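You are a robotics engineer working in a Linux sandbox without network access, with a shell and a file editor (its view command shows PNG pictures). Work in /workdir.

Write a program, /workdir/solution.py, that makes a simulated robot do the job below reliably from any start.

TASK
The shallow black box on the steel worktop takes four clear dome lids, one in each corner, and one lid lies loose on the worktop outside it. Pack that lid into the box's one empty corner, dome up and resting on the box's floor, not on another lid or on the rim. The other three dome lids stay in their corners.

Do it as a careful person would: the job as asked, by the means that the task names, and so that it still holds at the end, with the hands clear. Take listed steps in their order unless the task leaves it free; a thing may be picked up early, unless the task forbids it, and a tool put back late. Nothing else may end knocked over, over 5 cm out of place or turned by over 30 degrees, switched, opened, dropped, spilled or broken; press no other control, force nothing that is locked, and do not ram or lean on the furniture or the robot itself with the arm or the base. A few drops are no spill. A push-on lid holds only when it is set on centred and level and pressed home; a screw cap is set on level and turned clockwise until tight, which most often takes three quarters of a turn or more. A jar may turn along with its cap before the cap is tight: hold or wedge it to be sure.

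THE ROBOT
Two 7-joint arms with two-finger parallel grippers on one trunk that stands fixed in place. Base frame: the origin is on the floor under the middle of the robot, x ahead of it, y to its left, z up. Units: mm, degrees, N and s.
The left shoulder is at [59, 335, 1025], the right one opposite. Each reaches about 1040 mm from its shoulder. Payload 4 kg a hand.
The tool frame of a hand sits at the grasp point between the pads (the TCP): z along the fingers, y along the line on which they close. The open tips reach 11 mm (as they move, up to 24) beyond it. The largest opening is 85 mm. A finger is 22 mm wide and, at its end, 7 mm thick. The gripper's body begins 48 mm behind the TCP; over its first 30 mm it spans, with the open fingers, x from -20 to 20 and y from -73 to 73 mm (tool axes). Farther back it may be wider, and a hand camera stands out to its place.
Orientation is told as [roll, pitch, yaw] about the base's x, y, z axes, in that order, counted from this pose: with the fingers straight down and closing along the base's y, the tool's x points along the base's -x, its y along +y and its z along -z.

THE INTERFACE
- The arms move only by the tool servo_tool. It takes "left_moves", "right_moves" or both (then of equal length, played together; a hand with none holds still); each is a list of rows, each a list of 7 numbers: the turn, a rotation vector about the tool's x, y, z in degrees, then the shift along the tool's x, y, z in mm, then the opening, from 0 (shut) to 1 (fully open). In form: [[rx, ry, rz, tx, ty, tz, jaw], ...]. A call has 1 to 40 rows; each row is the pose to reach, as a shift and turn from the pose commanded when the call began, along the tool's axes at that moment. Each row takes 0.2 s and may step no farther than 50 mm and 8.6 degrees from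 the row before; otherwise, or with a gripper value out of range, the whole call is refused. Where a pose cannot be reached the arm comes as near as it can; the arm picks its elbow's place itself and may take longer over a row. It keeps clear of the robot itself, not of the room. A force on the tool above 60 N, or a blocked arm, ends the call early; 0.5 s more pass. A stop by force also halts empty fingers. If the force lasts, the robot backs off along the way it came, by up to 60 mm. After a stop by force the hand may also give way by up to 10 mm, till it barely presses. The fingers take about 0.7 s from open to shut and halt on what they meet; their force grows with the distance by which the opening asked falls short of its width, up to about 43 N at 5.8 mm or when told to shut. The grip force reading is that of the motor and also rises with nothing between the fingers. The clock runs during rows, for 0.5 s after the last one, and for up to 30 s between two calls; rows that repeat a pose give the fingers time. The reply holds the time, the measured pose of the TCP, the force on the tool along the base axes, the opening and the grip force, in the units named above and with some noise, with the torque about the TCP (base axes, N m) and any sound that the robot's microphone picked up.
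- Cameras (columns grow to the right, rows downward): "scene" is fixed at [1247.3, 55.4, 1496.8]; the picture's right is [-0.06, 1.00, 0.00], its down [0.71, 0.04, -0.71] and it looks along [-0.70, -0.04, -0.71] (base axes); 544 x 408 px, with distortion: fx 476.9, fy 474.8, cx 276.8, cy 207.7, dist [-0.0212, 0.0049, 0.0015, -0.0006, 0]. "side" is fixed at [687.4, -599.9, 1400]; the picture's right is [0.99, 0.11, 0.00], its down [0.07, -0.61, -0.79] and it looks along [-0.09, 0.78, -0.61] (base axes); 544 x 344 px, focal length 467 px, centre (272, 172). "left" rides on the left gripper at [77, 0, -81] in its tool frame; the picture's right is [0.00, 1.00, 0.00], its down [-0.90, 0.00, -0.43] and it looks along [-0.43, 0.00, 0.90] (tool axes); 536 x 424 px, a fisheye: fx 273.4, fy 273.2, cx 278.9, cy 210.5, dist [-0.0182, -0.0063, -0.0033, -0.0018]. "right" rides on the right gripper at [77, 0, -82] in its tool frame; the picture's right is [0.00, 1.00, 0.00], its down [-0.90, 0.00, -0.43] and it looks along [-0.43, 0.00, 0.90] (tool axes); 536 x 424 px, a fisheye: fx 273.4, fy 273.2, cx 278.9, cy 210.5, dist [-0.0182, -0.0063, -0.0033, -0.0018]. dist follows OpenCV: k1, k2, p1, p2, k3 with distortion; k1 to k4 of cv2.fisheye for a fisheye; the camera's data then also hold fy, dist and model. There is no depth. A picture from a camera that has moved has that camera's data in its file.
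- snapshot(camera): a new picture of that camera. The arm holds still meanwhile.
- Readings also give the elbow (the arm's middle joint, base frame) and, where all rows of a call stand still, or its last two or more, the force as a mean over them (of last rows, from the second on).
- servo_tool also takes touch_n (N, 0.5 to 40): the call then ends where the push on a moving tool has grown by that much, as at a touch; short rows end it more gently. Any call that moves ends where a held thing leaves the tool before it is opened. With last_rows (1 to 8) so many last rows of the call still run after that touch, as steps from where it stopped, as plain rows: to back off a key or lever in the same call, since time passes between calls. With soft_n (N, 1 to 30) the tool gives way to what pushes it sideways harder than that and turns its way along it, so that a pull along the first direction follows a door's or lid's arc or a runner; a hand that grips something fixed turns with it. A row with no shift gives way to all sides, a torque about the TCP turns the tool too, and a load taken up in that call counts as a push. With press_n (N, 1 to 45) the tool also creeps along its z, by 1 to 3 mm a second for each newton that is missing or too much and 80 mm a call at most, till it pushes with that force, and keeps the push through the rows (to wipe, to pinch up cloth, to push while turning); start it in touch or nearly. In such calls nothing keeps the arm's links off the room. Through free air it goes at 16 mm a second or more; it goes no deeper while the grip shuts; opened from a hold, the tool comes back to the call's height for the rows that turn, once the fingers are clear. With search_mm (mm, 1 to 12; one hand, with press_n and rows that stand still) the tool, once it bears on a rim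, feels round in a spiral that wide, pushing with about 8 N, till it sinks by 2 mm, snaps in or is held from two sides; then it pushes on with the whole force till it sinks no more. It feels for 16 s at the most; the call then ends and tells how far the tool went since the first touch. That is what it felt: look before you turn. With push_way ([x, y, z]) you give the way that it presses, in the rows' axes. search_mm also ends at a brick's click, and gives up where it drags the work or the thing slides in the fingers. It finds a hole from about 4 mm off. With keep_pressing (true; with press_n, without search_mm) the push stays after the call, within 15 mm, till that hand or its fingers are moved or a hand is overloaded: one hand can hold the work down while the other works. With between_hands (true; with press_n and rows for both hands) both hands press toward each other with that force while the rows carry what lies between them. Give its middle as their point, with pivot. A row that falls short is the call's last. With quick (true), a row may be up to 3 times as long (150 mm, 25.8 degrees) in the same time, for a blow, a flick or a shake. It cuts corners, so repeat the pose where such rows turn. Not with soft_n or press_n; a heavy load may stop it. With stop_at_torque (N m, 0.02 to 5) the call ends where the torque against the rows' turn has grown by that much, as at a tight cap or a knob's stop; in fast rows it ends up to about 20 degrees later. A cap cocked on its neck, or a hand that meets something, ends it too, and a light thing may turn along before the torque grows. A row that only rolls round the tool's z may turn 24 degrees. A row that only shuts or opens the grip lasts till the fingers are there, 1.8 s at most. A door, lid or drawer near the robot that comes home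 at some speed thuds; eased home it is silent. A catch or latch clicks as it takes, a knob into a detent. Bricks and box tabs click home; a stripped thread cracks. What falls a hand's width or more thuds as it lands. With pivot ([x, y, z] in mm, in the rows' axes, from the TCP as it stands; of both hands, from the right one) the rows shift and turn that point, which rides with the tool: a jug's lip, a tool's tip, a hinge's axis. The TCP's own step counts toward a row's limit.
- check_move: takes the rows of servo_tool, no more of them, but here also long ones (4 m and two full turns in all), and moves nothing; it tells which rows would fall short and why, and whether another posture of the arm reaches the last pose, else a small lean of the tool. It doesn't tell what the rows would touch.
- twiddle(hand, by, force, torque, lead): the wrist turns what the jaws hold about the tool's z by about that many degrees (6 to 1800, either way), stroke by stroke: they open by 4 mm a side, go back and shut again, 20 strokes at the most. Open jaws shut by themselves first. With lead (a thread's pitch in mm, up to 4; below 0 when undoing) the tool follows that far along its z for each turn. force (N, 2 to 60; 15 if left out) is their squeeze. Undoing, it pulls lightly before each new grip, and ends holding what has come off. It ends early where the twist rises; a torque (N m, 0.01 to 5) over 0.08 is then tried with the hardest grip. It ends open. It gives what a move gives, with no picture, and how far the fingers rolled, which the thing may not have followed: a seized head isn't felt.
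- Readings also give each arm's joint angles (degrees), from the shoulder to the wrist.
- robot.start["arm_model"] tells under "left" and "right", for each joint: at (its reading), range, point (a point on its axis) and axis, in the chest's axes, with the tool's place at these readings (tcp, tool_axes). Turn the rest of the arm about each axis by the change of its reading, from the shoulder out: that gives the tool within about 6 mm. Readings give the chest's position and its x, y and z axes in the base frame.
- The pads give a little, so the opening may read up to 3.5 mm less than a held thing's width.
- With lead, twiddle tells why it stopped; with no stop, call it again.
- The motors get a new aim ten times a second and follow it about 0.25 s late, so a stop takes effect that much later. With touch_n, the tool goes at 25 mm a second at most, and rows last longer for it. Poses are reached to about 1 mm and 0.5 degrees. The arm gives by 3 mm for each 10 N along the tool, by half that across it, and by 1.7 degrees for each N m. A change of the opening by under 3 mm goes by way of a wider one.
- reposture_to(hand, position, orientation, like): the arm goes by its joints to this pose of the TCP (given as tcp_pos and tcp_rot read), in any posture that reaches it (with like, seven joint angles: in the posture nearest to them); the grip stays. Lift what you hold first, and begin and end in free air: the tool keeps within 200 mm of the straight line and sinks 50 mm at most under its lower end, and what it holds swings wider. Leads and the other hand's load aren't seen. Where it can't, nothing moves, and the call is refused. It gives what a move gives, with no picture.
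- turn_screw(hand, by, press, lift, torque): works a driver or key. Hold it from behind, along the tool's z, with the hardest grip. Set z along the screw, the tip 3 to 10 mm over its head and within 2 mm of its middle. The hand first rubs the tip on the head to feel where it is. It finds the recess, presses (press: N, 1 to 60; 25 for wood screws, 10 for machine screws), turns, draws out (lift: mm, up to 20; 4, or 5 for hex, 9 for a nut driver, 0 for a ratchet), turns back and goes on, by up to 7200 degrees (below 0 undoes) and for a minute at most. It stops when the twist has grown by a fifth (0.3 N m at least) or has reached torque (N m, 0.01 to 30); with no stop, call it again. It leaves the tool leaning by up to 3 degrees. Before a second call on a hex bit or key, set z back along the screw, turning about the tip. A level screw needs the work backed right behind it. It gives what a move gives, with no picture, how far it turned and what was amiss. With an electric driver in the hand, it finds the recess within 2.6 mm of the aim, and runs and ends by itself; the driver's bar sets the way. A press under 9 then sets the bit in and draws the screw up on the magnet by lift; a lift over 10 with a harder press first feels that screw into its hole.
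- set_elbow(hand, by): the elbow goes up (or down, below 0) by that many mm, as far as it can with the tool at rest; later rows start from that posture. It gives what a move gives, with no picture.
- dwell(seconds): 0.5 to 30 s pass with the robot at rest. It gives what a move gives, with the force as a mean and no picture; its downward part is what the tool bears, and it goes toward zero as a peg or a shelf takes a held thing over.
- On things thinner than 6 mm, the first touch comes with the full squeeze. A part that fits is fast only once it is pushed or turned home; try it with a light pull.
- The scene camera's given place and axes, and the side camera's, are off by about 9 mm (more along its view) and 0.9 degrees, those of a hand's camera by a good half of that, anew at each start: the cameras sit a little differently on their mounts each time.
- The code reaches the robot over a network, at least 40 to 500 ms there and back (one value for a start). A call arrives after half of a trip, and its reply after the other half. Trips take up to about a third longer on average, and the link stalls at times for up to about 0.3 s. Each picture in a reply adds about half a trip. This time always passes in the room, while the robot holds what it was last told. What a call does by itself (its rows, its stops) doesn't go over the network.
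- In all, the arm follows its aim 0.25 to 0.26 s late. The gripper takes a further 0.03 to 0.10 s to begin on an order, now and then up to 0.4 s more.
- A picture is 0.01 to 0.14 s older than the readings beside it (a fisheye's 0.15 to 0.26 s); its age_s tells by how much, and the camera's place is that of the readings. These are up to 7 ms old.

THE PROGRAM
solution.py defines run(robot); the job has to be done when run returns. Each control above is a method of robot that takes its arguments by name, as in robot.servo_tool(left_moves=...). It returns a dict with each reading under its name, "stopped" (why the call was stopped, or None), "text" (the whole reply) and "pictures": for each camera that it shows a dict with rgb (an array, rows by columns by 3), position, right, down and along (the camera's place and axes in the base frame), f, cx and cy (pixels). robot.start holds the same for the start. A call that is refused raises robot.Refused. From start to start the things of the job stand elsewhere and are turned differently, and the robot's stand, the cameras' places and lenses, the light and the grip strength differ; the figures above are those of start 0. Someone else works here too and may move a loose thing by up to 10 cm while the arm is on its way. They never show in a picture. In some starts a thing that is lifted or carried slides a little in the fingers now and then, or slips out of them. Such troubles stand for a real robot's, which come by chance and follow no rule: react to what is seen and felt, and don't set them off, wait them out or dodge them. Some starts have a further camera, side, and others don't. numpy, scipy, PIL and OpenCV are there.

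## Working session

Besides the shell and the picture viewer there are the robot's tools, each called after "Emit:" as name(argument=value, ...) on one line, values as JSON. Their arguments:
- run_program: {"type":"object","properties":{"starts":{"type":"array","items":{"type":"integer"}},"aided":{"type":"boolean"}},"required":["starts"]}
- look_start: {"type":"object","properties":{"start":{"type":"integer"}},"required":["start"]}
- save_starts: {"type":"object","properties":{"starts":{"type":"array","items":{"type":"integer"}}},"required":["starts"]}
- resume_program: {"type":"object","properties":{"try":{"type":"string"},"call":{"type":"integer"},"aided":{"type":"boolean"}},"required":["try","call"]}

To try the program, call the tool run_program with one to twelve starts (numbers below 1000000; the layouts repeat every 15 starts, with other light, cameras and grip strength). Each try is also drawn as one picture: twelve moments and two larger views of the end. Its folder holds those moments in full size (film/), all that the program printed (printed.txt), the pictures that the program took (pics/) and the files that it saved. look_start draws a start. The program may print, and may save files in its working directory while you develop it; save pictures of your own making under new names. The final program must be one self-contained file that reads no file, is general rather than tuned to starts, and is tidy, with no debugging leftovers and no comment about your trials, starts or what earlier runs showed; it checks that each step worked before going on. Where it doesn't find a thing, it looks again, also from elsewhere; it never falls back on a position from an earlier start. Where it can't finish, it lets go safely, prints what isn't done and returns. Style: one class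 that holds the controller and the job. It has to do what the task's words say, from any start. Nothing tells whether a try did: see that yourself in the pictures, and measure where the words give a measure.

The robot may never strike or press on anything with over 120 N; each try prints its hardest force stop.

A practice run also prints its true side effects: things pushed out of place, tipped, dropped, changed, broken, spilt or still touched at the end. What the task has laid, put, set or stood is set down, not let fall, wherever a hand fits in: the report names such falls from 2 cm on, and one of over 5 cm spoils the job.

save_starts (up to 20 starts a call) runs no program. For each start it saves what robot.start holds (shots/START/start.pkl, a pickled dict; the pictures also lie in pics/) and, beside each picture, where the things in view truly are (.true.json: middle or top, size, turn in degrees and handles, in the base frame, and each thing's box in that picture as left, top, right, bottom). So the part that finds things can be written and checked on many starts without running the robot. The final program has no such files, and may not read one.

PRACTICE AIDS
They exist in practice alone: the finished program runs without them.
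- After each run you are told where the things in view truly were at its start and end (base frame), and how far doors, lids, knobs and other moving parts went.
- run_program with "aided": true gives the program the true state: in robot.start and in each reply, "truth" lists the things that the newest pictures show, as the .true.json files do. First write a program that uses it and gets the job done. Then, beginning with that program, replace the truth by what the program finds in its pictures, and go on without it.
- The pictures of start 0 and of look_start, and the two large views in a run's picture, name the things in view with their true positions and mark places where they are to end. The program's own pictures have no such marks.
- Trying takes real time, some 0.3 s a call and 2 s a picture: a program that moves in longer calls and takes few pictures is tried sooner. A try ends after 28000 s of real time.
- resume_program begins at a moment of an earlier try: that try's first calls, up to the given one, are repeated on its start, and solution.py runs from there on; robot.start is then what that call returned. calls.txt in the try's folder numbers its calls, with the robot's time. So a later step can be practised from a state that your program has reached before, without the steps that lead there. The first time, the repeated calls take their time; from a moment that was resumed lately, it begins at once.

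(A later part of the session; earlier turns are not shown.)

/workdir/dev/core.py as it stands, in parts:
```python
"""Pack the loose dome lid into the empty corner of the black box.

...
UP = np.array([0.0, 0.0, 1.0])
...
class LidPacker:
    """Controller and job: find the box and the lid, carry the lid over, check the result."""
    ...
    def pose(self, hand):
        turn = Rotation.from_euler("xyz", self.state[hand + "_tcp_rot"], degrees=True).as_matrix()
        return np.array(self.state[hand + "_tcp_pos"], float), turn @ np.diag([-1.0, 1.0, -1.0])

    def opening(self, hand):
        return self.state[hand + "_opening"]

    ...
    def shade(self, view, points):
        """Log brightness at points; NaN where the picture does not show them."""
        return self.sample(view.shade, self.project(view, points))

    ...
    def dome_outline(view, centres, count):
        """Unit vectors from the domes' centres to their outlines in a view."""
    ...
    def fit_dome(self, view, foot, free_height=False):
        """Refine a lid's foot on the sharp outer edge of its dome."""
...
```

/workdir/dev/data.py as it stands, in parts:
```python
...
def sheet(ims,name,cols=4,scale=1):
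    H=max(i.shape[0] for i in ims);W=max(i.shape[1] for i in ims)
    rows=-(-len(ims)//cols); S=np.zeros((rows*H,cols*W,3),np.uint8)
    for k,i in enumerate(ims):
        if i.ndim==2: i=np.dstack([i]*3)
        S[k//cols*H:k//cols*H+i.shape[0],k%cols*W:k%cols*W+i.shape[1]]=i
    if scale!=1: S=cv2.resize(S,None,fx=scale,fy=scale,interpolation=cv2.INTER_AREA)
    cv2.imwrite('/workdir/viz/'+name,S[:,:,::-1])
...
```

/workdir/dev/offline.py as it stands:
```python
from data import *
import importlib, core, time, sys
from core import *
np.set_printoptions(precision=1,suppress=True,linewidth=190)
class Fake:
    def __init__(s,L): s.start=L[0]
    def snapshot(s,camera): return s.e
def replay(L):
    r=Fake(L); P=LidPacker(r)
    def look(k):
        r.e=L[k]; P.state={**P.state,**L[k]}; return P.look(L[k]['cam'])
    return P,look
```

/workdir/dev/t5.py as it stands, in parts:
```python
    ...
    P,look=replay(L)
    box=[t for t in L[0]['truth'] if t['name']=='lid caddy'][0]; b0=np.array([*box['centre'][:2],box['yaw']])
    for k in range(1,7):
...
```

```bash
cd /workdir; f(){ grep -v "see_packed" runs/017_start$1/trace.txt | cut -c1-165; }; echo ==13; f 13 | grep -A22 -m1 "slid in"; f 13 | tail -22 | head -14; echo ==5;  f 5 | grep -A9 -m1 "#49 "; echo ==3; f 3 | grep -B7 -m1 "out of this"; echo ==7; f 7 | grep -B5 -m1 "out of this"
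```

```text
==13
work_round SETBACK the lid slid in the fingers
  #20 t52.2 left 8 [898.8, 130.5, 845.6] [0.2, 33.0, 151.2] op 66.0 11.3 F [-0.1, 0.0, 1.3] stopped in row 4 (left hand): the force on the tool changed by as much as
lower_onto (np.True_, array([895.6, 132.2, 802. ]))
  #21 t53.5 left 2 [899.7, 130.6, 845.7] [-0.2, 32.9, 151.0] op 72.1 0.0 F [-0.8, -0.3, -0.1]  
  #22 t55.1 left 5 [899.8, 131.8, 890.1] [-0.2, 32.9, 151.1] op 72.1 0.1 F [-0.9, -0.1, 0.6]  
  #23 t56.3 left 2 [899.3, 130.6, 890.2] [-0.2, 32.9, 151.0] op 85.0 0.1 F [0.4, 0.1, 0.3]  
work_round False
  #24 t59.1 left 11 [753.8, 293.8, 1018.5] [0.1, 32.2, 176.7] op 85.0 0.1 F [-0.5, 0.3, 0.1]  
  #25 snap left pic7 [([900.0, 129.0, 822.0], 0, 800.0)]
see_box (True, array([830.4, 290.2,  21.5]))
  #26 t62.1 left 8 [838.0, 146.4, 969.7] [-0.1, 31.7, 166.6] op 85.0 0.1 F [0.7, 0.7, 0.0]  
  #27 snap left pic8 [([900.0, 129.0, 822.0], 0, 800.0)]
confirm_lid [901.2 129.  800. ]
plan_grip namespace(hand='left', lean=33, height=11.0, spot=None)
  #28 t67.6 left 7 [904.0, 127.5, 889.5] [0.0, 33.1, 156.4] op 85.0 0.0 F [-1.0, -0.2, -0.6]  
  #29 snap left pic9 [([900.0, 129.0, 822.0], 0, 800.0)]
hover_over_lid SETBACK the lid is no longer under the hand
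pick_up SETBACK the lid is no longer under the hand
work_round SETBACK the lid is no longer under the hand
  #30 t71.2 left 11 [754.5, 296.4, 1021.3] [-0.1, 32.0, 176.4] op 85.0 0.1 F [-0.3, 0.4, -0.4]  
  #31 snap left pic10 [([900.0, 129.0, 822.0], 0, 800.0)]
see_box (True, array([830.8, 290.4,  21.5]))
  #32 t74.4 left 8 [844.0, 142.1, 969.4] [0.0, 31.8, 166.6] op 85.0 0.0 F [-0.1, 1.0, 0.8]  
  #76 t157.1 left 7 [904.8, 128.7, 890.6] [0.0, 33.1, 156.6] op 85.0 0.0 F [0.3, 0.0, -0.2]  
  #77 snap left pic33 [([900.0, 129.0, 822.0], 0, 800.0)]
  #78 t159.1 left 3 [902.0, 128.6, 890.1] [0.0, 33.1, 156.1] op 85.0 0.1 F [0.6, 0.1, -1.0]  
  #79 snap left pic34 [([900.0, 129.0, 822.0], 0, 800.0)]
hover_over_lid (np.float64(-23.64371419006983), array([899.4, 130. , 800. ]))
  #80 t161.6 left 5 [902.9, 129.2, 865.1] [0.0, 33.1, 156.1] op 85.0 0.0 F [-0.3, 0.1, 0.6]  
  #81 snap left pic35 [([900.0, 129.0, 822.0], 0, 800.0)]
  #82 t165.2 left 12 [901.9, 127.9, 826.3] [-0.1, 32.7, 156.5] op 85.0 0.1 F [-0.1, 0.4, -0.3]  
  #83 t166.4 left 2 [902.4, 128.7, 826.9] [0.1, 32.7, 156.6] op 80.2 22.8 F [0.0, -0.4, 1.4]  
  #84 t167.8 left 4 [902.1, 127.5, 844.3] [-0.1, 32.6, 156.6] op 80.2 22.7 F [0.1, -0.2, 0.5]  
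pick_up 
plan_gate (array([902.7, 136.3, 803. ]), array([  10.8, -169.6,    3. ]))
  #85 t169.2 left 3 [905.6, 135.4, 845.2] [0.0, 33.2, 156.6] op 80.2 22.6 F [-0.4, -0.3, 0.7]  
  #86 t170.8 left 5 [905.1, 136.8, 870.1] [0.0, 33.2, 156.6] op 80.2 22.8 F [-0.7, 1.4, 0.3]  
==5
  #49 t109.6 left 3 [830.4, 133.7, 886.1] [0.2, 32.9, -154.5] op 62.5 2.8 F [-0.1, -0.1, 0.2]  
work_round SETBACK the lid slipped out of the fingers
  #50 t111.2 left 2 [830.4, 133.8, 886.1] [0.2, 32.9, -154.9] op 85.4 0.0 F [-0.1, -0.2, -0.3]  
  #51 t113.8 left 9 [823.4, 297.9, 1019.5] [-0.2, 32.1, 177.2] op 85.4 0.1 F [-0.8, 0.9, -0.2]  
  #52 snap left pic15 [([764.0, 1.0, 822.0], 180, 800.0), ([848.0, 292.0, 825.0], 0, 803.0), ([956.0, 273.0, 825.0], 0, 803.0), ([939.0, 175.0, 825.0], 0, 803.0)]
see_box (True, array([892.6, 232. , 170.7]))
  #53 t118.0 left 8 [768.8, 144.8, 970.7] [0.0, 31.8, 165.1] op 85.4 0.0 F [-0.1, -0.1, 0.1]  
  #54 snap left pic16 [([764.0, 1.0, 822.0], 180, 800.0)]
confirm_lid None
  #55 t121.8 left 10 [689.4, 231.1, 1078.5] [0.4, 40.3, -179.7] op 85.4 0.0 F [-0.7, -0.1, 0.4]  
==3
  #9 t25.7 right 17 [711.9, -54.4, 969.6] [0.1, 31.9, -157.1] op 85.2 0.1 F [0.3, -0.8, -1.0]  
  #10 snap right pic4 [([766.0, -25.0, 822.0], 0, 800.0)]
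confirm_lid [767.7 -24.6 800. ]
plan_grip namespace(hand='left', lean=30, height=11.0, spot=None)
  #11 t33.8 right 17 [521.7, -402.0, 1080.4] [0.2, 30.1, -179.6] op 85.2 0.1 F [0.9, 0.4, -0.6]  
  #12 t40.3 left 29 [769.7, -26.3, 889.2] [-0.3, 29.7, 153.4] op 85.3 0.1 F [0.7, -0.7, 0.2]  
  #13 snap left pic5 [([792.0, -119.0, 822.0], 0, 800.0)]
hover_over_lid SETBACK the lid has been moved out of this hand's reach
==7
plan_grip namespace(hand='left', lean=39, height=11.0, spot=None)
  #11 t35.2 right 13 [520.0, -399.8, 1081.0] [-0.4, 30.2, 179.8] op 85.2 0.0 F [-0.1, 0.5, 1.4]  
  #12 t43.6 left 37 [803.9, -179.3, 889.6] [-0.3, 39.0, 145.6] op 85.2 0.1 F [-0.7, -0.4, -0.2]  
  #13 t45.2 left 3 [798.0, -180.4, 891.2] [0.3, 39.2, 144.9] op 85.2 0.1 F [-0.5, 0.4, -0.1]  
  #14 snap left pic5 [([760.0, -257.0, 822.0], 0, 800.0)]
hover_over_lid SETBACK the lid has been moved out of this hand's reach
```

```bash
cd /workdir/dev; cat > s3.py <<'EOF'
from data import *
ims=[]
L=pickle.load(open('/workdir/runs/017_start13/log.pkl','rb'))
ims+=[L[k]['pictures'][L[k]['cam']]['rgb'] for k in (9,35)]
L=pickle.load(open('/workdir/runs/017_start2/log.pkl','rb'))
ims+=[L[k]['pictures'][L[k]['cam']]['rgb'] for k in (8,)]
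print(L[8]['left_joint angles'],L[0]['arm_model']['left']['range'],L[8]['left_elbow'])
sheet(ims,'s1.png',3,1)
EOF
python s3.py; cd ..; grep -A6 "#86 " runs/017_start13/trace.txt | cut -c1-200
```

```text
[1.6, 68.9, -45.9, 42.2, 79.5, 78.3, -90.9] [[-175.0, 175.0], [-126.0, 126.0], [-175.0, 175.0], [2.0, 145.0], [-175.0, 175.0], [-117.0, 117.0], [-175.0, 175.0]] [449.8, 325.1, 1182.0]
  #86 t170.8 left 5 [905.1, 136.8, 870.1] [0.0, 33.2, 156.6] op 80.2 22.8 F [-0.7, 1.4, 0.3]  
  #87 t172.0 left 3 [905.7, 135.8, 880.6] [0.0, 33.2, 156.5] op 80.2 23.2 F [-0.2, -0.4, -0.3]  
  #88 t173.4 left 13 [897.8, 172.7, 880.6] [-0.3, 33.2, 155.9] op 62.0 0.0 F [0.4, 1.3, 0.6] stopped in row 4 (left hand): the held thing left the tool; the commanded pose is now the measured one 
work_round SETBACK the lid slipped out of the fingers
  #89 t174.8 left 2 [897.4, 171.7, 880.7] [-0.2, 33.2, 155.9] op 85.0 0.0 F [0.0, -1.1, 0.1]  
  #90 t176.0 left 3 [897.3, 171.5, 890.3] [-0.2, 33.2, 156.0] op 85.0 0.0 F [0.0, 0.1, -0.1]  
  #91 t178.2 left 8 [897.4, 172.1, 965.4] [-0.2, 33.2, 156.0] op 85.0 0.0 F [0.2, 1.6, 0.1]  
```

View /workdir/viz/s1.png

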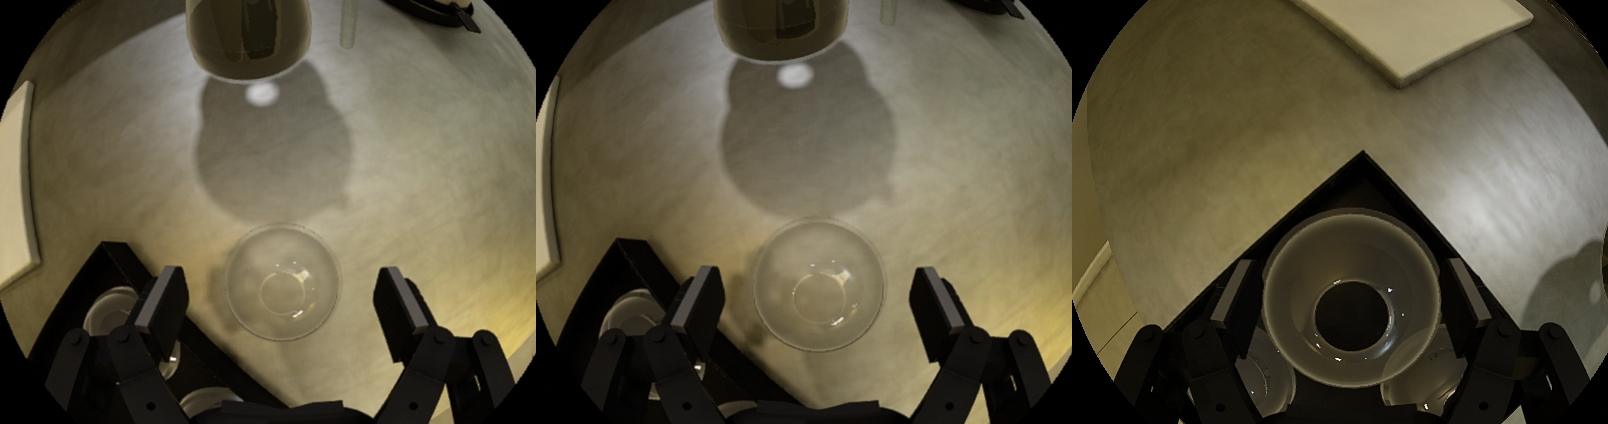

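```bash
cd /workdir/dev; nproc; cat > mkset.py <<'EOF'
from offline import *
import glob,os
from multiprocessing import Pool
def one(f):
    name=f.split('/')[-2]; out=f'/workdir/dev/set/{name}.pkl'
    if os.path.exists(out): return
    L=pickle.load(open(f,'rb'))
    if 'truth' not in L[0]: return
    P,look=replay(L); V=[]; box=None; seen=set()
    for k in range(1,len(L)):
        e=L[k]; h=e['cam']; P.jaw[h]=1.0 if e[h+'_opening']>84.5 else .8
        key=(h,)+tuple(np.round(np.array(e[h+'_tcp_pos'])/8))
        if key in seen: continue
        seen.add(key)
        v=look(k)
        for t in L[0]['truth']*(box is None)+e['truth']:
            if t['name']=='lid caddy': box=np.array([*t['centre'][:2],t['yaw']])
        v.grey=v.grey.astype(np.float16); v.shade=None
        V.append(dict(run=name,k=k,view=v,box=box,lids=[t for t in e['truth'] if t['name']=='dome lid'],op=e[h+'_opening'],tcp=np.array(e[h+'_tcp_pos'])))
    pickle.dump(V,open(out,'wb'))
if __name__=='__main__':
    os.makedirs('set',exist_ok=True)
    with Pool(4) as p: p.map(one,[f for f in sorted(glob.glob('/workdir/runs/*/log.pkl')) if f.split('/')[-2][:3]>='005' and f.split('/')[-2][:3] not in('010','011','012','013','014')],1)
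EOF
time python mkset.py; du -sh set; cat > vs.py <<'EOF'
from offline import *
import glob
def views(pat='*'):
    for f in sorted(glob.glob(f'/workdir/dev/set/{pat}.pkl')):
        for d in pickle.load(open(f,'rb')):
            v=d['view']; v.grey=v.grey.astype(np.float32); v.shade=np.log(v.grey+8); yield d
def packer(d):
    P=LidPacker.__new__(LidPacker); P.box=d['box']; P.packed={}; return P
def rgb(d):
    L=pickle.load(open(f'/workdir/runs/{d["run"]}/log.pkl','rb')); e=L[d['k']]; return e['pictures'][e['cam']]['rgb'].copy()
EOF
cat > s4.py <<'EOF'
from vs import *
rows={}
R=np.arange(28,52,1.0)
for d in views():
    P=packer(d); v=d['view']
    for t in d['lids']:
        if t['tilt']==0 and t['foot_top_z'][0] in(800,803) and d['op']>84.5:
            f=np.array([*t['centre'][:2],t['foot_top_z'][0]],float); dist=np.linalg.norm(v.position-f)
            f=P.fit_dome(v,f); c=(f+3.5*UP)[None]; sp=P.dome_outline(v,c,64)
            S=np.array([P.shade(v,c[:,None]+r*sp)[0] for r in R]); S-=S[-3]
            for nm,m in (('up',sp[0,:,2]>0.05),('eq',sp[0,:,2]<=0.05)):
                if np.isfinite(S[:,m]).all(0).sum()>8: rows.setdefault((t['foot_top_z'][0],nm,int(np.digitize(dist,[200,280,370,480]))),[]).append(np.nanmedian(S[:,m],1))
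print('   ',R.astype(int))
for k in sorted(rows): print(k,len(rows[k]),np.round(np.median(rows[k],0)*100).astype(int))
EOF
python s4.py 2>/dev/null
```

```text
2
268M	set
    [28 29 30 31 32 33 34 35 36 37 38 39 40 41 42 43 44 45 46 47 48 49 50 51]
(800.0, 'eq', 0) 8 [ -3  -4  -6  -7  -9 -11 -13 -15 -17 -20 -22 -24 -19  -8  -2  -2  -6 -12  -4   0   0   0   0   0]
(800.0, 'eq', 1) 48 [ -5  -7  -8 -10 -12 -14 -16 -18 -21 -22 -24 -25 -18  -9  -3  -3  -7  -7  -3   0   0   0   0   0]
(800.0, 'eq', 2) 39 [ -5  -6  -8 -10 -11 -14 -16 -18 -20 -22 -24 -23 -16  -7  -1  -1  -5  -6  -3  -1   0   0   0   0]
(800.0, 'eq', 3) 91 [ -7  -8  -9 -10 -11 -13 -14 -15 -15 -14 -13 -10  -7  -6  -5  -7  -9  -9  -7  -4  -2   0   1   1]
(800.0, 'eq', 4) 62 [-2 -2 -2 -2 -3 -4 -4 -5 -5 -5 -5 -3 -2 -1 -1 -1 -2 -2 -1 -1  0  0  0  1]
(800.0, 'up', 0) 130 [-10 -10 -12 -13 -14 -15 -17 -19 -22 -24 -26 -27 -28 -21  -9  -6  -4  -2  -1   0   0   0   0   0]
(800.0, 'up', 1) 75 [ -9 -10 -11 -12 -13 -15 -17 -20 -23 -26 -27 -28 -25 -16  -8  -5  -3  -1   0   0   0   0   0   0]
(800.0, 'up', 2) 41 [ -8  -9 -10 -11 -13 -15 -17 -20 -23 -27 -30 -29 -23 -14  -9  -5  -2  -1   0   0   0   0   0   0]
(800.0, 'up', 3) 89 [ -3  -4  -5  -7  -8 -11 -13 -16 -19 -22 -23 -20 -17 -11  -6  -3  -1   0   0   0   0   0   0   0]
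(800.0, 'up', 4) 52 [ -2  -3  -4  -6  -7  -9 -11 -13 -14 -14 -13 -11  -9  -7  -3  -2  -1   0   0   0   0   0   0   0]
(803.0, 'eq', 1) 109 [ 75  74  74  75  75  78  79  82  87  91  97 100  99  89  82  90 100  85  40   4   0   0   0   0]
(803.0, 'eq', 2) 402 [ 79  79  78  78  78  78  79  82  86  92 100 105 104  98  94  99 102  89  58  24   4   0   0   1]
(803.0, 'eq', 3) 322 [77 76 75 74 74 74 76 78 81 86 91 91 89 87 85 84 80 71 53 32 13  0 -4 -4]
(803.0, 'eq', 4) 200 [79 78 78 72 68 65 62 59 59 62 62 59 58 55 55 51 43 36 27 19  9  0 -5 -7]
(803.0, 'up', 1) 97 [138 140 143 144 145 147 149 153 157 164 178 193 196 169 112  55  22  12   6   3   1   0  -1  -3]
(803.0, 'up', 2) 379 [129 130 130 130 130 131 133 137 145 158 170 178 171 147 109  65  30  13   7   3   1   0  -1  -3]
(803.0, 'up', 3) 297 [119 122 124 125 125 128 138 144 154 164 177 180 172 147 108  65  30   8   2   0   0   0   0  -1]
(803.0, 'up', 4) 173 [136 138 140 142 144 149 153 158 168 172 176 177 171 155 128  88  52  23   8   2   0   0   0   0]
real	2m11.397s
user	3m44.393s
sys	0m16.009s
```

```bash
cd /workdir; ls; ls dev; wc -l dev/core.py; sed -n 1,420p dev/core.py
```

```text
dev
pics
runs
shots
solution.py
start0
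viz
cal1.py
cal2.py
cal3.py
core.py
core_v1.py
data.py
e1.py
e2.py
e3.py
harness.py
lib.py
mkset.py
mounts.pkl
mounts2.pkl
offline.py
prof.py
s1.py
s2.py
s3.py
s4.py
set
t1.py
t2.py
t3.py
t4.py
t5.py
t6.py
vis.py
vs.py
x_cross.py
x_drop.py
x_fall.py
x_grip.py
x_rate.py
830 dev/core.py
"""Pack the loose dome lid into the empty corner of the black box.

The lid's skirt is wider than the open gripper, so the fingers hold the dome a little above it.
The worktop lies beyond the reach of an upright hand, so the hand leans, with its camera on top.
Units are mm and degrees; places are in the base frame unless said otherwise.
"""
from itertools import product
from types import SimpleNamespace

import cv2
import numpy as np
from scipy.ndimage import map_coordinates
from scipy.optimize import least_squares
from scipy.spatial.transform import Rotation

HANDS = ("left", "right")
SIDE = {"left": 1.0, "right": -1.0}
UP = np.array([0.0, 0.0, 1.0])

WORKTOP_Z = 800.0
WORK_AREA = ((600.0, 1100.0), (-700.0, 700.0))
BOX_HALF = np.array([115.0, 105.0])
BOX_HEIGHT = 36.0
BOX_SHEET = 3.0                              # thickness of the walls and the floor
CORNERS = np.array([[55.0, 50.0], [-55.0, 50.0], [-55.0, -50.0], [55.0, -50.0]])
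LID_RADIUS = 44.5
LID_HEIGHT = 44.0
DOME_RADIUS = 41.3                           # the dome is part of a sphere ...
DOME_CENTRE = 3.5                            # ... with its centre this far above the lid's foot

FULL_OPENING = 85.0
PAD_CORNER = np.array([-11.0, 0.0, 11.0])    # lowest point of the leaning fingers, tool frame
# One half of the hand as blocks in the tool frame: x span, y span (from the pad's face), z span.
HAND_BLOCKS = (((-11, 11), (0, 8), (-27, 11)),
               ((-7, 7), (8, 14), (-30, 3)),
               ((-20, 20), (0, 14), (-48, -29)),
               ((-14, 14), (14, 31), (-48, -33)),
               ((-20, 20), (-42, 31), (-78, -48)),
               ((-38, 38), (-42, -4), (-150, -78)))
ARM_SLACK = 17.0                             # how far short of stretched out the arm stays
HOVER = 75.0                                 # fingertips above the worktop, clear of lids and box
CARRY_LOW = 18.0                             # lid's foot above the bare worktop
OVER_RIM = 43.0                              # ... and above the worktop when it crosses a wall
OVER_LIDS = 54.0                             # ... or the packed lids
GATE = 64.0                                  # how far from the box the lid rises to cross its wall
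LEANS = range(30, 61, 3)
GRIP_HEIGHTS = (11.0, 14.0, 17.0, 20.0)      # fingertips above the lid's foot
GRIP_OPENING = 62.0                          # narrow enough to catch a dome that slides
MAX_ROUNDS = 10


class Setback(Exception):
    """A step did not work; the job goes on from a fresh look."""


class LidPacker:
    """Controller and job: find the box and the lid, carry the lid over, check the result."""

    def __init__(self, robot):
        self.robot = robot
        self.state = robot.start
        self.jaw = dict.fromkeys(HANDS, 1.0)
        self.arms = {hand: self.measure_arm(hand) for hand in HANDS}
        self.cameras = {hand: self.nominal_camera(hand) for hand in HANDS}
        self.views = []                      # recent pictures of the worktop
        self.box = None                      # x, y, yaw
        self.packed = {}                     # corner number: foot of the lid that stands there
        self.lid = None                      # foot of the loose lid, where it was last known
        self.corner = None                   # number of the empty corner
        self.grip = None                     # how the lid is held, while it is

    # ------------------------------------------------------------------ geometry

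    @staticmethod
    def spin(angle):
        """Rotation about the vertical."""
        return Rotation.from_euler("z", angle, degrees=True).as_matrix()

    @staticmethod
    def leaning(heading, lean):
        """Tool axes with level fingers that point along the heading, lean degrees off straight down."""
        ahead = np.array([np.cos(np.radians(heading)), np.sin(np.radians(heading)), 0.0])
        sin, cos = np.sin(np.radians(lean)), np.cos(np.radians(lean))
        x, z = ahead * cos + UP * sin, ahead * sin - UP * cos
        return np.column_stack([x, np.cross(z, x), z])

    @staticmethod
    def hand_points(opening):
        """Points all over the hand's blocks, in the tool frame."""
        points = []
        for spans in HAND_BLOCKS:
            ticks = [np.linspace(low, high, 2 + (high - low) // 12) for low, high in spans]
            points += product(*ticks)
        half = np.array(points) + [0, opening / 2, 0]
        return np.vstack([half, half * [1, -1, 1]])

    def from_box(self, local, box=None):
        x, y, yaw = self.box if box is None else box
        return np.asarray(local) @ self.spin(yaw).T + [x, y, WORKTOP_Z]

    def to_box(self, points):
        x, y, yaw = self.box
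        return (np.asarray(points) - [x, y, WORKTOP_Z]) @ self.spin(yaw)

    def beyond_box(self, points):
        """Level distance from the box's outline; negative inside it."""
        over = np.abs(self.to_box(points)[..., :2]) - BOX_HALF
        return np.linalg.norm(np.maximum(over, 0), axis=-1) + np.minimum(over.max(-1), 0)

    def corner_place(self, corner):
        return self.from_box([*CORNERS[corner], BOX_SHEET])

    def clearance(self, points):
        """Least distance of the points from the box's walls and the packed lids."""
        sideways = np.abs(self.beyond_box(points) + BOX_SHEET / 2) - BOX_SHEET / 2
        room = np.maximum(sideways, points[..., 2] - WORKTOP_Z - BOX_HEIGHT)
        for foot in self.packed.values():
            dome = np.linalg.norm(points - foot - DOME_CENTRE * UP, axis=-1) - DOME_RADIUS - 1
            room = np.minimum(room, dome)
        return room.min(-1)

    # ------------------------------------------------------------------ arms

    def measure_arm(self, hand):
        model = self.state["arm_model"][hand]
        shoulder, elbow, wrist = (np.array(model["point"][joint]) for joint in (1, 3, 5))
        return SimpleNamespace(
            shoulder=self.state["chest position"] + shoulder @ np.array(self.state["chest axes"]),
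            reach=np.linalg.norm(elbow - shoulder) + np.linalg.norm(wrist - elbow) - ARM_SLACK,
            hand_length=np.linalg.norm(model["tcp"] - wrist),
            roll_sense=np.sign(np.dot(model["axis"][6], model["tool_axes"][2])))

    def pose(self, hand):
        turn = Rotation.from_euler("xyz", self.state[hand + "_tcp_rot"], degrees=True).as_matrix()
        return np.array(self.state[hand + "_tcp_pos"], float), turn @ np.diag([-1.0, 1.0, -1.0])

    def opening(self, hand):
        return self.state[hand + "_opening"]

    def bearing(self, hand, point):
        """Heading from the shoulder to a point."""
        dx, dy = (np.asarray(point) - self.arms[hand].shoulder)[:2]
        return np.degrees(np.arctan2(dy, dx))

    def spare_reach(self, hand, tcp, axes):
        arm = self.arms[hand]
        return arm.reach - np.linalg.norm(tcp - axes[:, 2] * arm.hand_length - arm.shoulder)

    def servo(self, rows, **options):
        """Play rows of turn and shift, for one hand or both, at the present jaw setting."""
        moves = {hand + "_moves": [[*map(float, row), float(self.jaw[hand])] for row in rows[hand]]
                 for hand in rows}
        self.state = self.robot.servo_tool(**moves, **options)
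        return self.state["stopped"]

    def glide(self, goals, step=35.0, **options):
        """Move hands straight to their (position, axes), easing in and out; tells why it stopped."""
        paths, count = {}, 1
        for hand, (position, axes) in goals.items():
            here, now = self.pose(hand)
            turn = Rotation.from_matrix(now.T @ axes).as_rotvec(degrees=True)
            shift = now.T @ (position - here)
            paths[hand] = np.r_[turn, shift]
            count = max(count, np.linalg.norm(shift) / step, np.linalg.norm(turn) / 6.0)
        count = min(int(np.ceil(count * 1.3)), 39)
        time = np.minimum(np.arange(1, count + 2) / count, 1.0)
        share = time - 0.3 * np.sin(2 * np.pi * time) / (2 * np.pi)
        return self.servo({hand: np.outer(share, path) for hand, path in paths.items()}, **options)

    def go(self, goals, within=4.0, step=35.0):
        """Move through free air and make sure that the hands got there."""
        for _ in range(3):
            stopped = self.glide(goals, step)
            self.check_hold()
            if stopped:
                raise Setback("a move was stopped: " + stopped)
            miss = max(np.linalg.norm(self.pose(hand)[0] - goal[0]) for hand, goal in goals.items())
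            if miss < within:
                return
        if miss > 2 * within:
            raise Setback(f"a hand fell {miss:.0f} mm short")

    def feel_down(self, hand, position, axes, force=3.0, step=5.0):
        """Move slowly to a pose; True if the hand met something on the way."""
        return self.glide({hand: (position, axes)}, step, touch_n=force) is not None

    def set_opening(self, hand, opening):
        self.jaw[hand] = float(np.clip(opening / FULL_OPENING, 0.0, 1.0))
        self.servo({hand: np.zeros((2, 6))})

    def rise(self, hand, height):
        """Go straight up till the fingertips are at least this far above the worktop."""
        for _ in range(3):
            position, axes = self.pose(hand)
            missing = WORKTOP_Z + height - (position + axes @ PAD_CORNER)[2]
            if missing < 5 or not self.glide({hand: (position + missing * UP, axes)}, step=15.0):
                return

    def turn_cameras_up(self):
        """Roll both hands half a turn, the way that their last joints have room for."""
        rows = {}
        for hand in HANDS:
            sense = -np.sign(self.state[hand + "_joint angles"][6]) * self.arms[hand].roll_sense
            rows[hand] = np.outer(np.arange(1, 10) / 9, [0, 0, 180 * sense, 0, 0, 0])
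        self.servo(rows)

    def rest_pose(self, hand):
        return np.array([520.0, 400.0 * SIDE[hand], WORKTOP_Z + 280]), self.leaning(0, 30)

    def make_way_for(self, hand):
        other = HANDS[1 - HANDS.index(hand)]
        if np.linalg.norm(self.pose(other)[0] - self.rest_pose(other)[0]) > 20:
            self.rise(other, 150)
            self.go({other: self.rest_pose(other)}, within=15)

    # ------------------------------------------------------------------ cameras

    @staticmethod
    def make_view(picture):
        grey = cv2.GaussianBlur(picture["rgb"].mean(2).astype(np.float32), (0, 0), 0.7)
        return SimpleNamespace(
            grey=grey, position=np.array(picture["position"]),
            axes=np.array([picture["right"], picture["down"], picture["along"]]),
            focal=np.array([picture["f"], picture["fy"]]),
            centre=np.array([picture["cx"], picture["cy"]]), dist=picture["dist"])

    @staticmethod
    def remounted(view, mount):
        """The view with its camera shifted (mount[:3]) and turned (mount[3:]) in its own axes."""
        turn = Rotation.from_rotvec(mount[3:], degrees=True).as_matrix()
        return SimpleNamespace(**{**vars(view), "position": view.position + mount[:3] @ view.axes,
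                                  "axes": turn @ view.axes})

    @staticmethod
    def project(view, points):
        """Pixels of points in a fisheye view."""
        local = (points - view.position) @ view.axes.T
        off_axis = np.hypot(local[..., 0], local[..., 1]) + 1e-9
        angle = np.arctan2(off_axis, local[..., 2])
        bent = angle * np.polyval([*view.dist[3::-1], 1.0], np.minimum(angle, 1.4) ** 2)
        return local[..., :2] * (bent / off_axis)[..., None] * view.focal + view.centre

    @staticmethod
    def sample(image, pixels):
        return map_coordinates(image, [pixels[..., 1], pixels[..., 0]], order=1, cval=np.nan)

    def shade(self, view, points):
        """Log brightness at points; NaN where the picture does not show them."""
        return self.sample(view.shade, self.project(view, points))

    def image_normals(self, view, points, outward, along):
        """Pixels of points on edges, and the unit normals of these edges in the picture."""
        pixels = self.project(view, points)
        normal = self.project(view, points + 0.5 * outward) - pixels
        tangent = self.project(view, points + 0.5 * along) - pixels
        tangent /= np.linalg.norm(tangent, axis=1, keepdims=True)
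        normal -= tangent * np.sum(normal * tangent, 1, keepdims=True)
        return pixels, normal / np.linalg.norm(normal, axis=1, keepdims=True)

    def find_edges(self, image, pixels, normals, reach):
        """Steepest dark-to-bright step within reach along each normal: its pixel and its size."""
        steps = np.arange(-reach - 3, reach + 3.01, 0.25)
        profile = self.sample(image, pixels[:, None] + steps[:, None] * normals[:, None])
        rise = np.nan_to_num(profile[:, 16:-8] - profile[:, 8:-16], nan=-1.0)
        best, rows = rise.argmax(1), np.arange(len(pixels))
        light = profile[rows[:, None], best[:, None] + np.arange(2, 23)] ** 1.5
        weight = np.nan_to_num(np.diff(light)).clip(0) + 1e-9
        offset = steps[12:-12][best] + weight @ np.linspace(-2.375, 2.375, 20) / weight.sum(1)
        size = np.where(np.isnan(light).any(1), 0.0, rise[rows, best])
        return pixels + offset[:, None] * normals, size

    def nominal_camera(self, hand):
        """The hand's camera as told, in the tool frame, with no mount correction yet."""
        tcp, axes = self.pose(hand)
        view = self.make_view(self.state["pictures"][hand])
        view.position, view.axes = (view.position - tcp) @ axes, view.axes @ axes
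        view.mount = np.zeros(6)
        return view

    def calibrate(self, hand, grey):
        """Fit the camera's mount to the outline of the open pads.

        The brightest value of each pixel so far shows the dark pads against the lightest ground.
        """
        camera = self.cameras[hand]
        camera.grey = np.maximum(camera.grey, grey)
        edges = (((6.7, 42.4, 9.6), (-4.0, 42.4, 9.6), (0, -1, 0), 7),
                 ((-9.75, 42.4, 4.5), (-9.75, 42.4, -22), (0, -1, 0), 8),
                 ((9.75, 44.0, 9.6), (9.75, 48.0, 9.6), (0, 0, 1), 4))
        points, outward, along = [], [], []
        for (first, last, normal, count), side in product(edges, (1, -1)):
            line = np.linspace(first, last, count) * [1, side, 1]
            points += list(line)
            outward += [np.multiply(normal, [1, side, 1])] * count
            along += [line[1] - line[0]] * count
        points, outward, along = np.array(points), np.array(outward), np.array(along)
        pixels, normals = self.image_normals(camera, points, outward, along)

        shifts = np.array(list(product(np.arange(-15, 15.1, 1.25), np.arange(-15, 15.1, 1.25),
                                       np.arange(-22, 22.1, 2.0))))
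        pixels = self.project(camera, points - (shifts @ camera.axes)[:, None])
        shade = np.log(camera.grey + 8)
        contrast = self.sample(shade, pixels + 2.5 * normals) - self.sample(shade, pixels - 2.5 * normals)
        mount = np.r_[shifts[np.nan_to_num(contrast).clip(-0.5, 1.0).mean(1).argmax()], 0, 0, 0]
        for reach in (4, 2, 1.5):
            pixels = self.project(self.remounted(camera, mount), points)
            found, size = self.find_edges(camera.grey, pixels, normals, reach)

            def misfit(trial):
                error = np.sum((self.project(self.remounted(camera, trial), points) - found) * normals, 1)
                return np.r_[error[size > 8] / 0.3, trial[:3] / 5.0, trial[3:] / 0.15]
            mount = least_squares(misfit, mount, loss="soft_l1").x
        camera.mount = mount

    def hidden_pixels(self, camera, opening):
        """Mask of the hand itself and of the dark border of the fisheye."""
        mask = np.ones(camera.grey.shape, np.uint8)
        cv2.circle(mask, np.round(camera.centre).astype(int).tolist(), int(camera.focal[0]), 0, -1)
        for spans, side in product(HAND_BLOCKS[:5], (1, -1)):
            block = np.array(list(product(*(np.linspace(*span, 4) for span in spans))))
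            pixels = self.project(camera, (block + [0, opening / 2, 0]) * [1, side, 1])
            cv2.fillConvexPoly(mask, cv2.convexHull(np.round(pixels).astype(np.int32)), 1)
        return cv2.dilate(mask, np.ones((5, 5), np.uint8)) > 0

    def look(self, hand):
        """Take a picture with a hand's camera, placed by the tool's pose and the fitted mount."""
        view = self.make_view(self.robot.snapshot(camera=hand)["pictures"][hand])
        if self.jaw[hand] == 1.0 and abs(self.opening(hand) - FULL_OPENING - 0.2) < 0.5:
            self.calibrate(hand, view.grey)
        camera = self.remounted(self.cameras[hand], self.cameras[hand].mount)
        tcp, axes = self.pose(hand)
        view.position, view.axes = tcp + axes @ camera.position, camera.axes @ axes.T
        view.grey = np.where(self.hidden_pixels(camera, self.opening(hand)), np.nan, view.grey)
        view.shade = np.log(view.grey + 8)
        return view

    def look_at(self, hand, spot, height):
        """Hover over a spot on the worktop, leaning as little as the reach allows, and look."""
        heading = self.bearing(hand, spot)
        for back, lean in product((0.35, 0.7, 1.2), range(32, 58, 3)):
            axes = self.leaning(heading, lean)
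            position = [spot[0], spot[1], WORKTOP_Z] + height * (UP - back * self.spin(heading)[:, 0])
            if self.spare_reach(hand, position, axes) > 5:
                break
        self.make_way_for(hand)
        self.rise(hand, HOVER)
        self.go({hand: (position, axes)}, within=15)
        return self.look(hand)

    # ------------------------------------------------------------------ seeing the box

    def box_outline(self, view, box):
        """Points of the box's outline in a view (box frame), their outward and edge directions."""
        eye = (view.position - [box[0], box[1], WORKTOP_Z]) @ self.spin(box[2])
        points, outward, along = [], [], []
        for axis, side in product((0, 1), (1, -1)):
            normal, tangent = np.eye(3)[axis] * side, np.eye(3)[1 - axis]
            height = 0.0 if side * eye[axis] > BOX_HALF[axis] else BOX_HEIGHT
            for share in np.linspace(-0.92, 0.92, 24):
                points.append((normal + share * tangent) * [*BOX_HALF, 0] + height * UP)
                outward.append(normal)
                along.append(tangent)
        return np.array(points), np.array(outward), np.array(along)

    def fit_box(self, view, box, reaches=(14, 8, 4, 3)):
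        """Fit the box to its outline; gives the pose and the share of the outline that agrees."""
        start = fit = np.r_[box, 0.0]        # the fourth value takes up the error in range
        for reach in reaches:
            points, outward, along = self.box_outline(view, fit[:3])
            turn = self.spin(fit[2]).T

            def placed(trial):
                return self.from_box(points + trial[3] * UP, trial[:3])
            pixels, normals = self.image_normals(view, placed(fit), outward @ turn, along @ turn)
            found, size = self.find_edges(view.grey, pixels, normals, reach)
            strong = size > 0.25 * self.sample(view.grey, found) + 3

            def error(trial):
                return np.sum((self.project(view, placed(trial)) - found) * normals, 1)
            fit = least_squares(lambda trial: np.r_[error(trial)[strong] / 0.5, (trial - start) / [20, 20, 20, 1]],
                                fit, loss="cauchy" if reach < 5 else "soft_l1",
                                bounds=([-np.inf] * 3 + [-6], [np.inf] * 3 + [6])).x
        shown = np.isfinite(self.sample(view.grey, pixels))
        agree = strong & (np.abs(error(fit)) < 1.5)
        return fit[:3], agree.sum() / max(shown.sum(), 40)

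    def search_box(self, view):
        """Find the box anywhere in a view as a dark rectangle on a lighter ground."""
        cell = 5.0
        xs, ys = (np.arange(low - 150, high + 150, cell) for low, high in WORK_AREA)
        grid = np.stack(np.meshgrid(xs, ys, [WORKTOP_Z + 0.7 * BOX_HEIGHT], indexing="ij"), -1)[:, :, 0]
        shade = self.shade(view, grid)
        light = np.nan_to_num((shade - np.nanpercentile(shade, 70) + 0.9).clip(-0.35, 0.35))
        patch = np.stack(np.meshgrid(*[np.arange(-180, 181, cell)] * 2, [0], indexing="ij"), -1)[:, :, 0]
        guesses = []
        for yaw in range(0, 180, 6):
            outside = (np.abs(patch @ self.spin(yaw))[..., :2] - BOX_HALF).max(-1)
            inner, outer = (outside > -25) & (outside < -3), (outside > 3) & (outside < 25)
            score = cv2.filter2D(light, -1, outer / outer.sum() - inner / inner.sum())
            row, column = np.unravel_index(score.argmax(), score.shape)
            guesses.append((score.max(), xs[row], ys[column], yaw))
        _, x, y, yaw = max(guesses)
        return max((self.fit_box(view, (x, y, yaw + turn)) for turn in (0, 90)), key=lambda fit: fit[1])

    def see_box(self, view):
        """Update the box's pose from a view; False if the view does not show it well."""
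        box, agreement = self.fit_box(view, self.box) if self.box is not None else (None, 0.0)
        if agreement < 0.75:
            box, agreement = max((box, agreement), self.search_box(view), key=lambda fit: fit[1])
        if agreement < 0.6:
            return False
        if self.box is not None:
            box[2] = self.box[2] + (box[2] - self.box[2] + 90) % 180 - 90
            self.packed = {corner: self.from_box(self.to_box(foot), box) for corner, foot in self.packed.items()}
        self.box = box
        return True

    # ------------------------------------------------------------------ seeing lids

    @staticmethod
```

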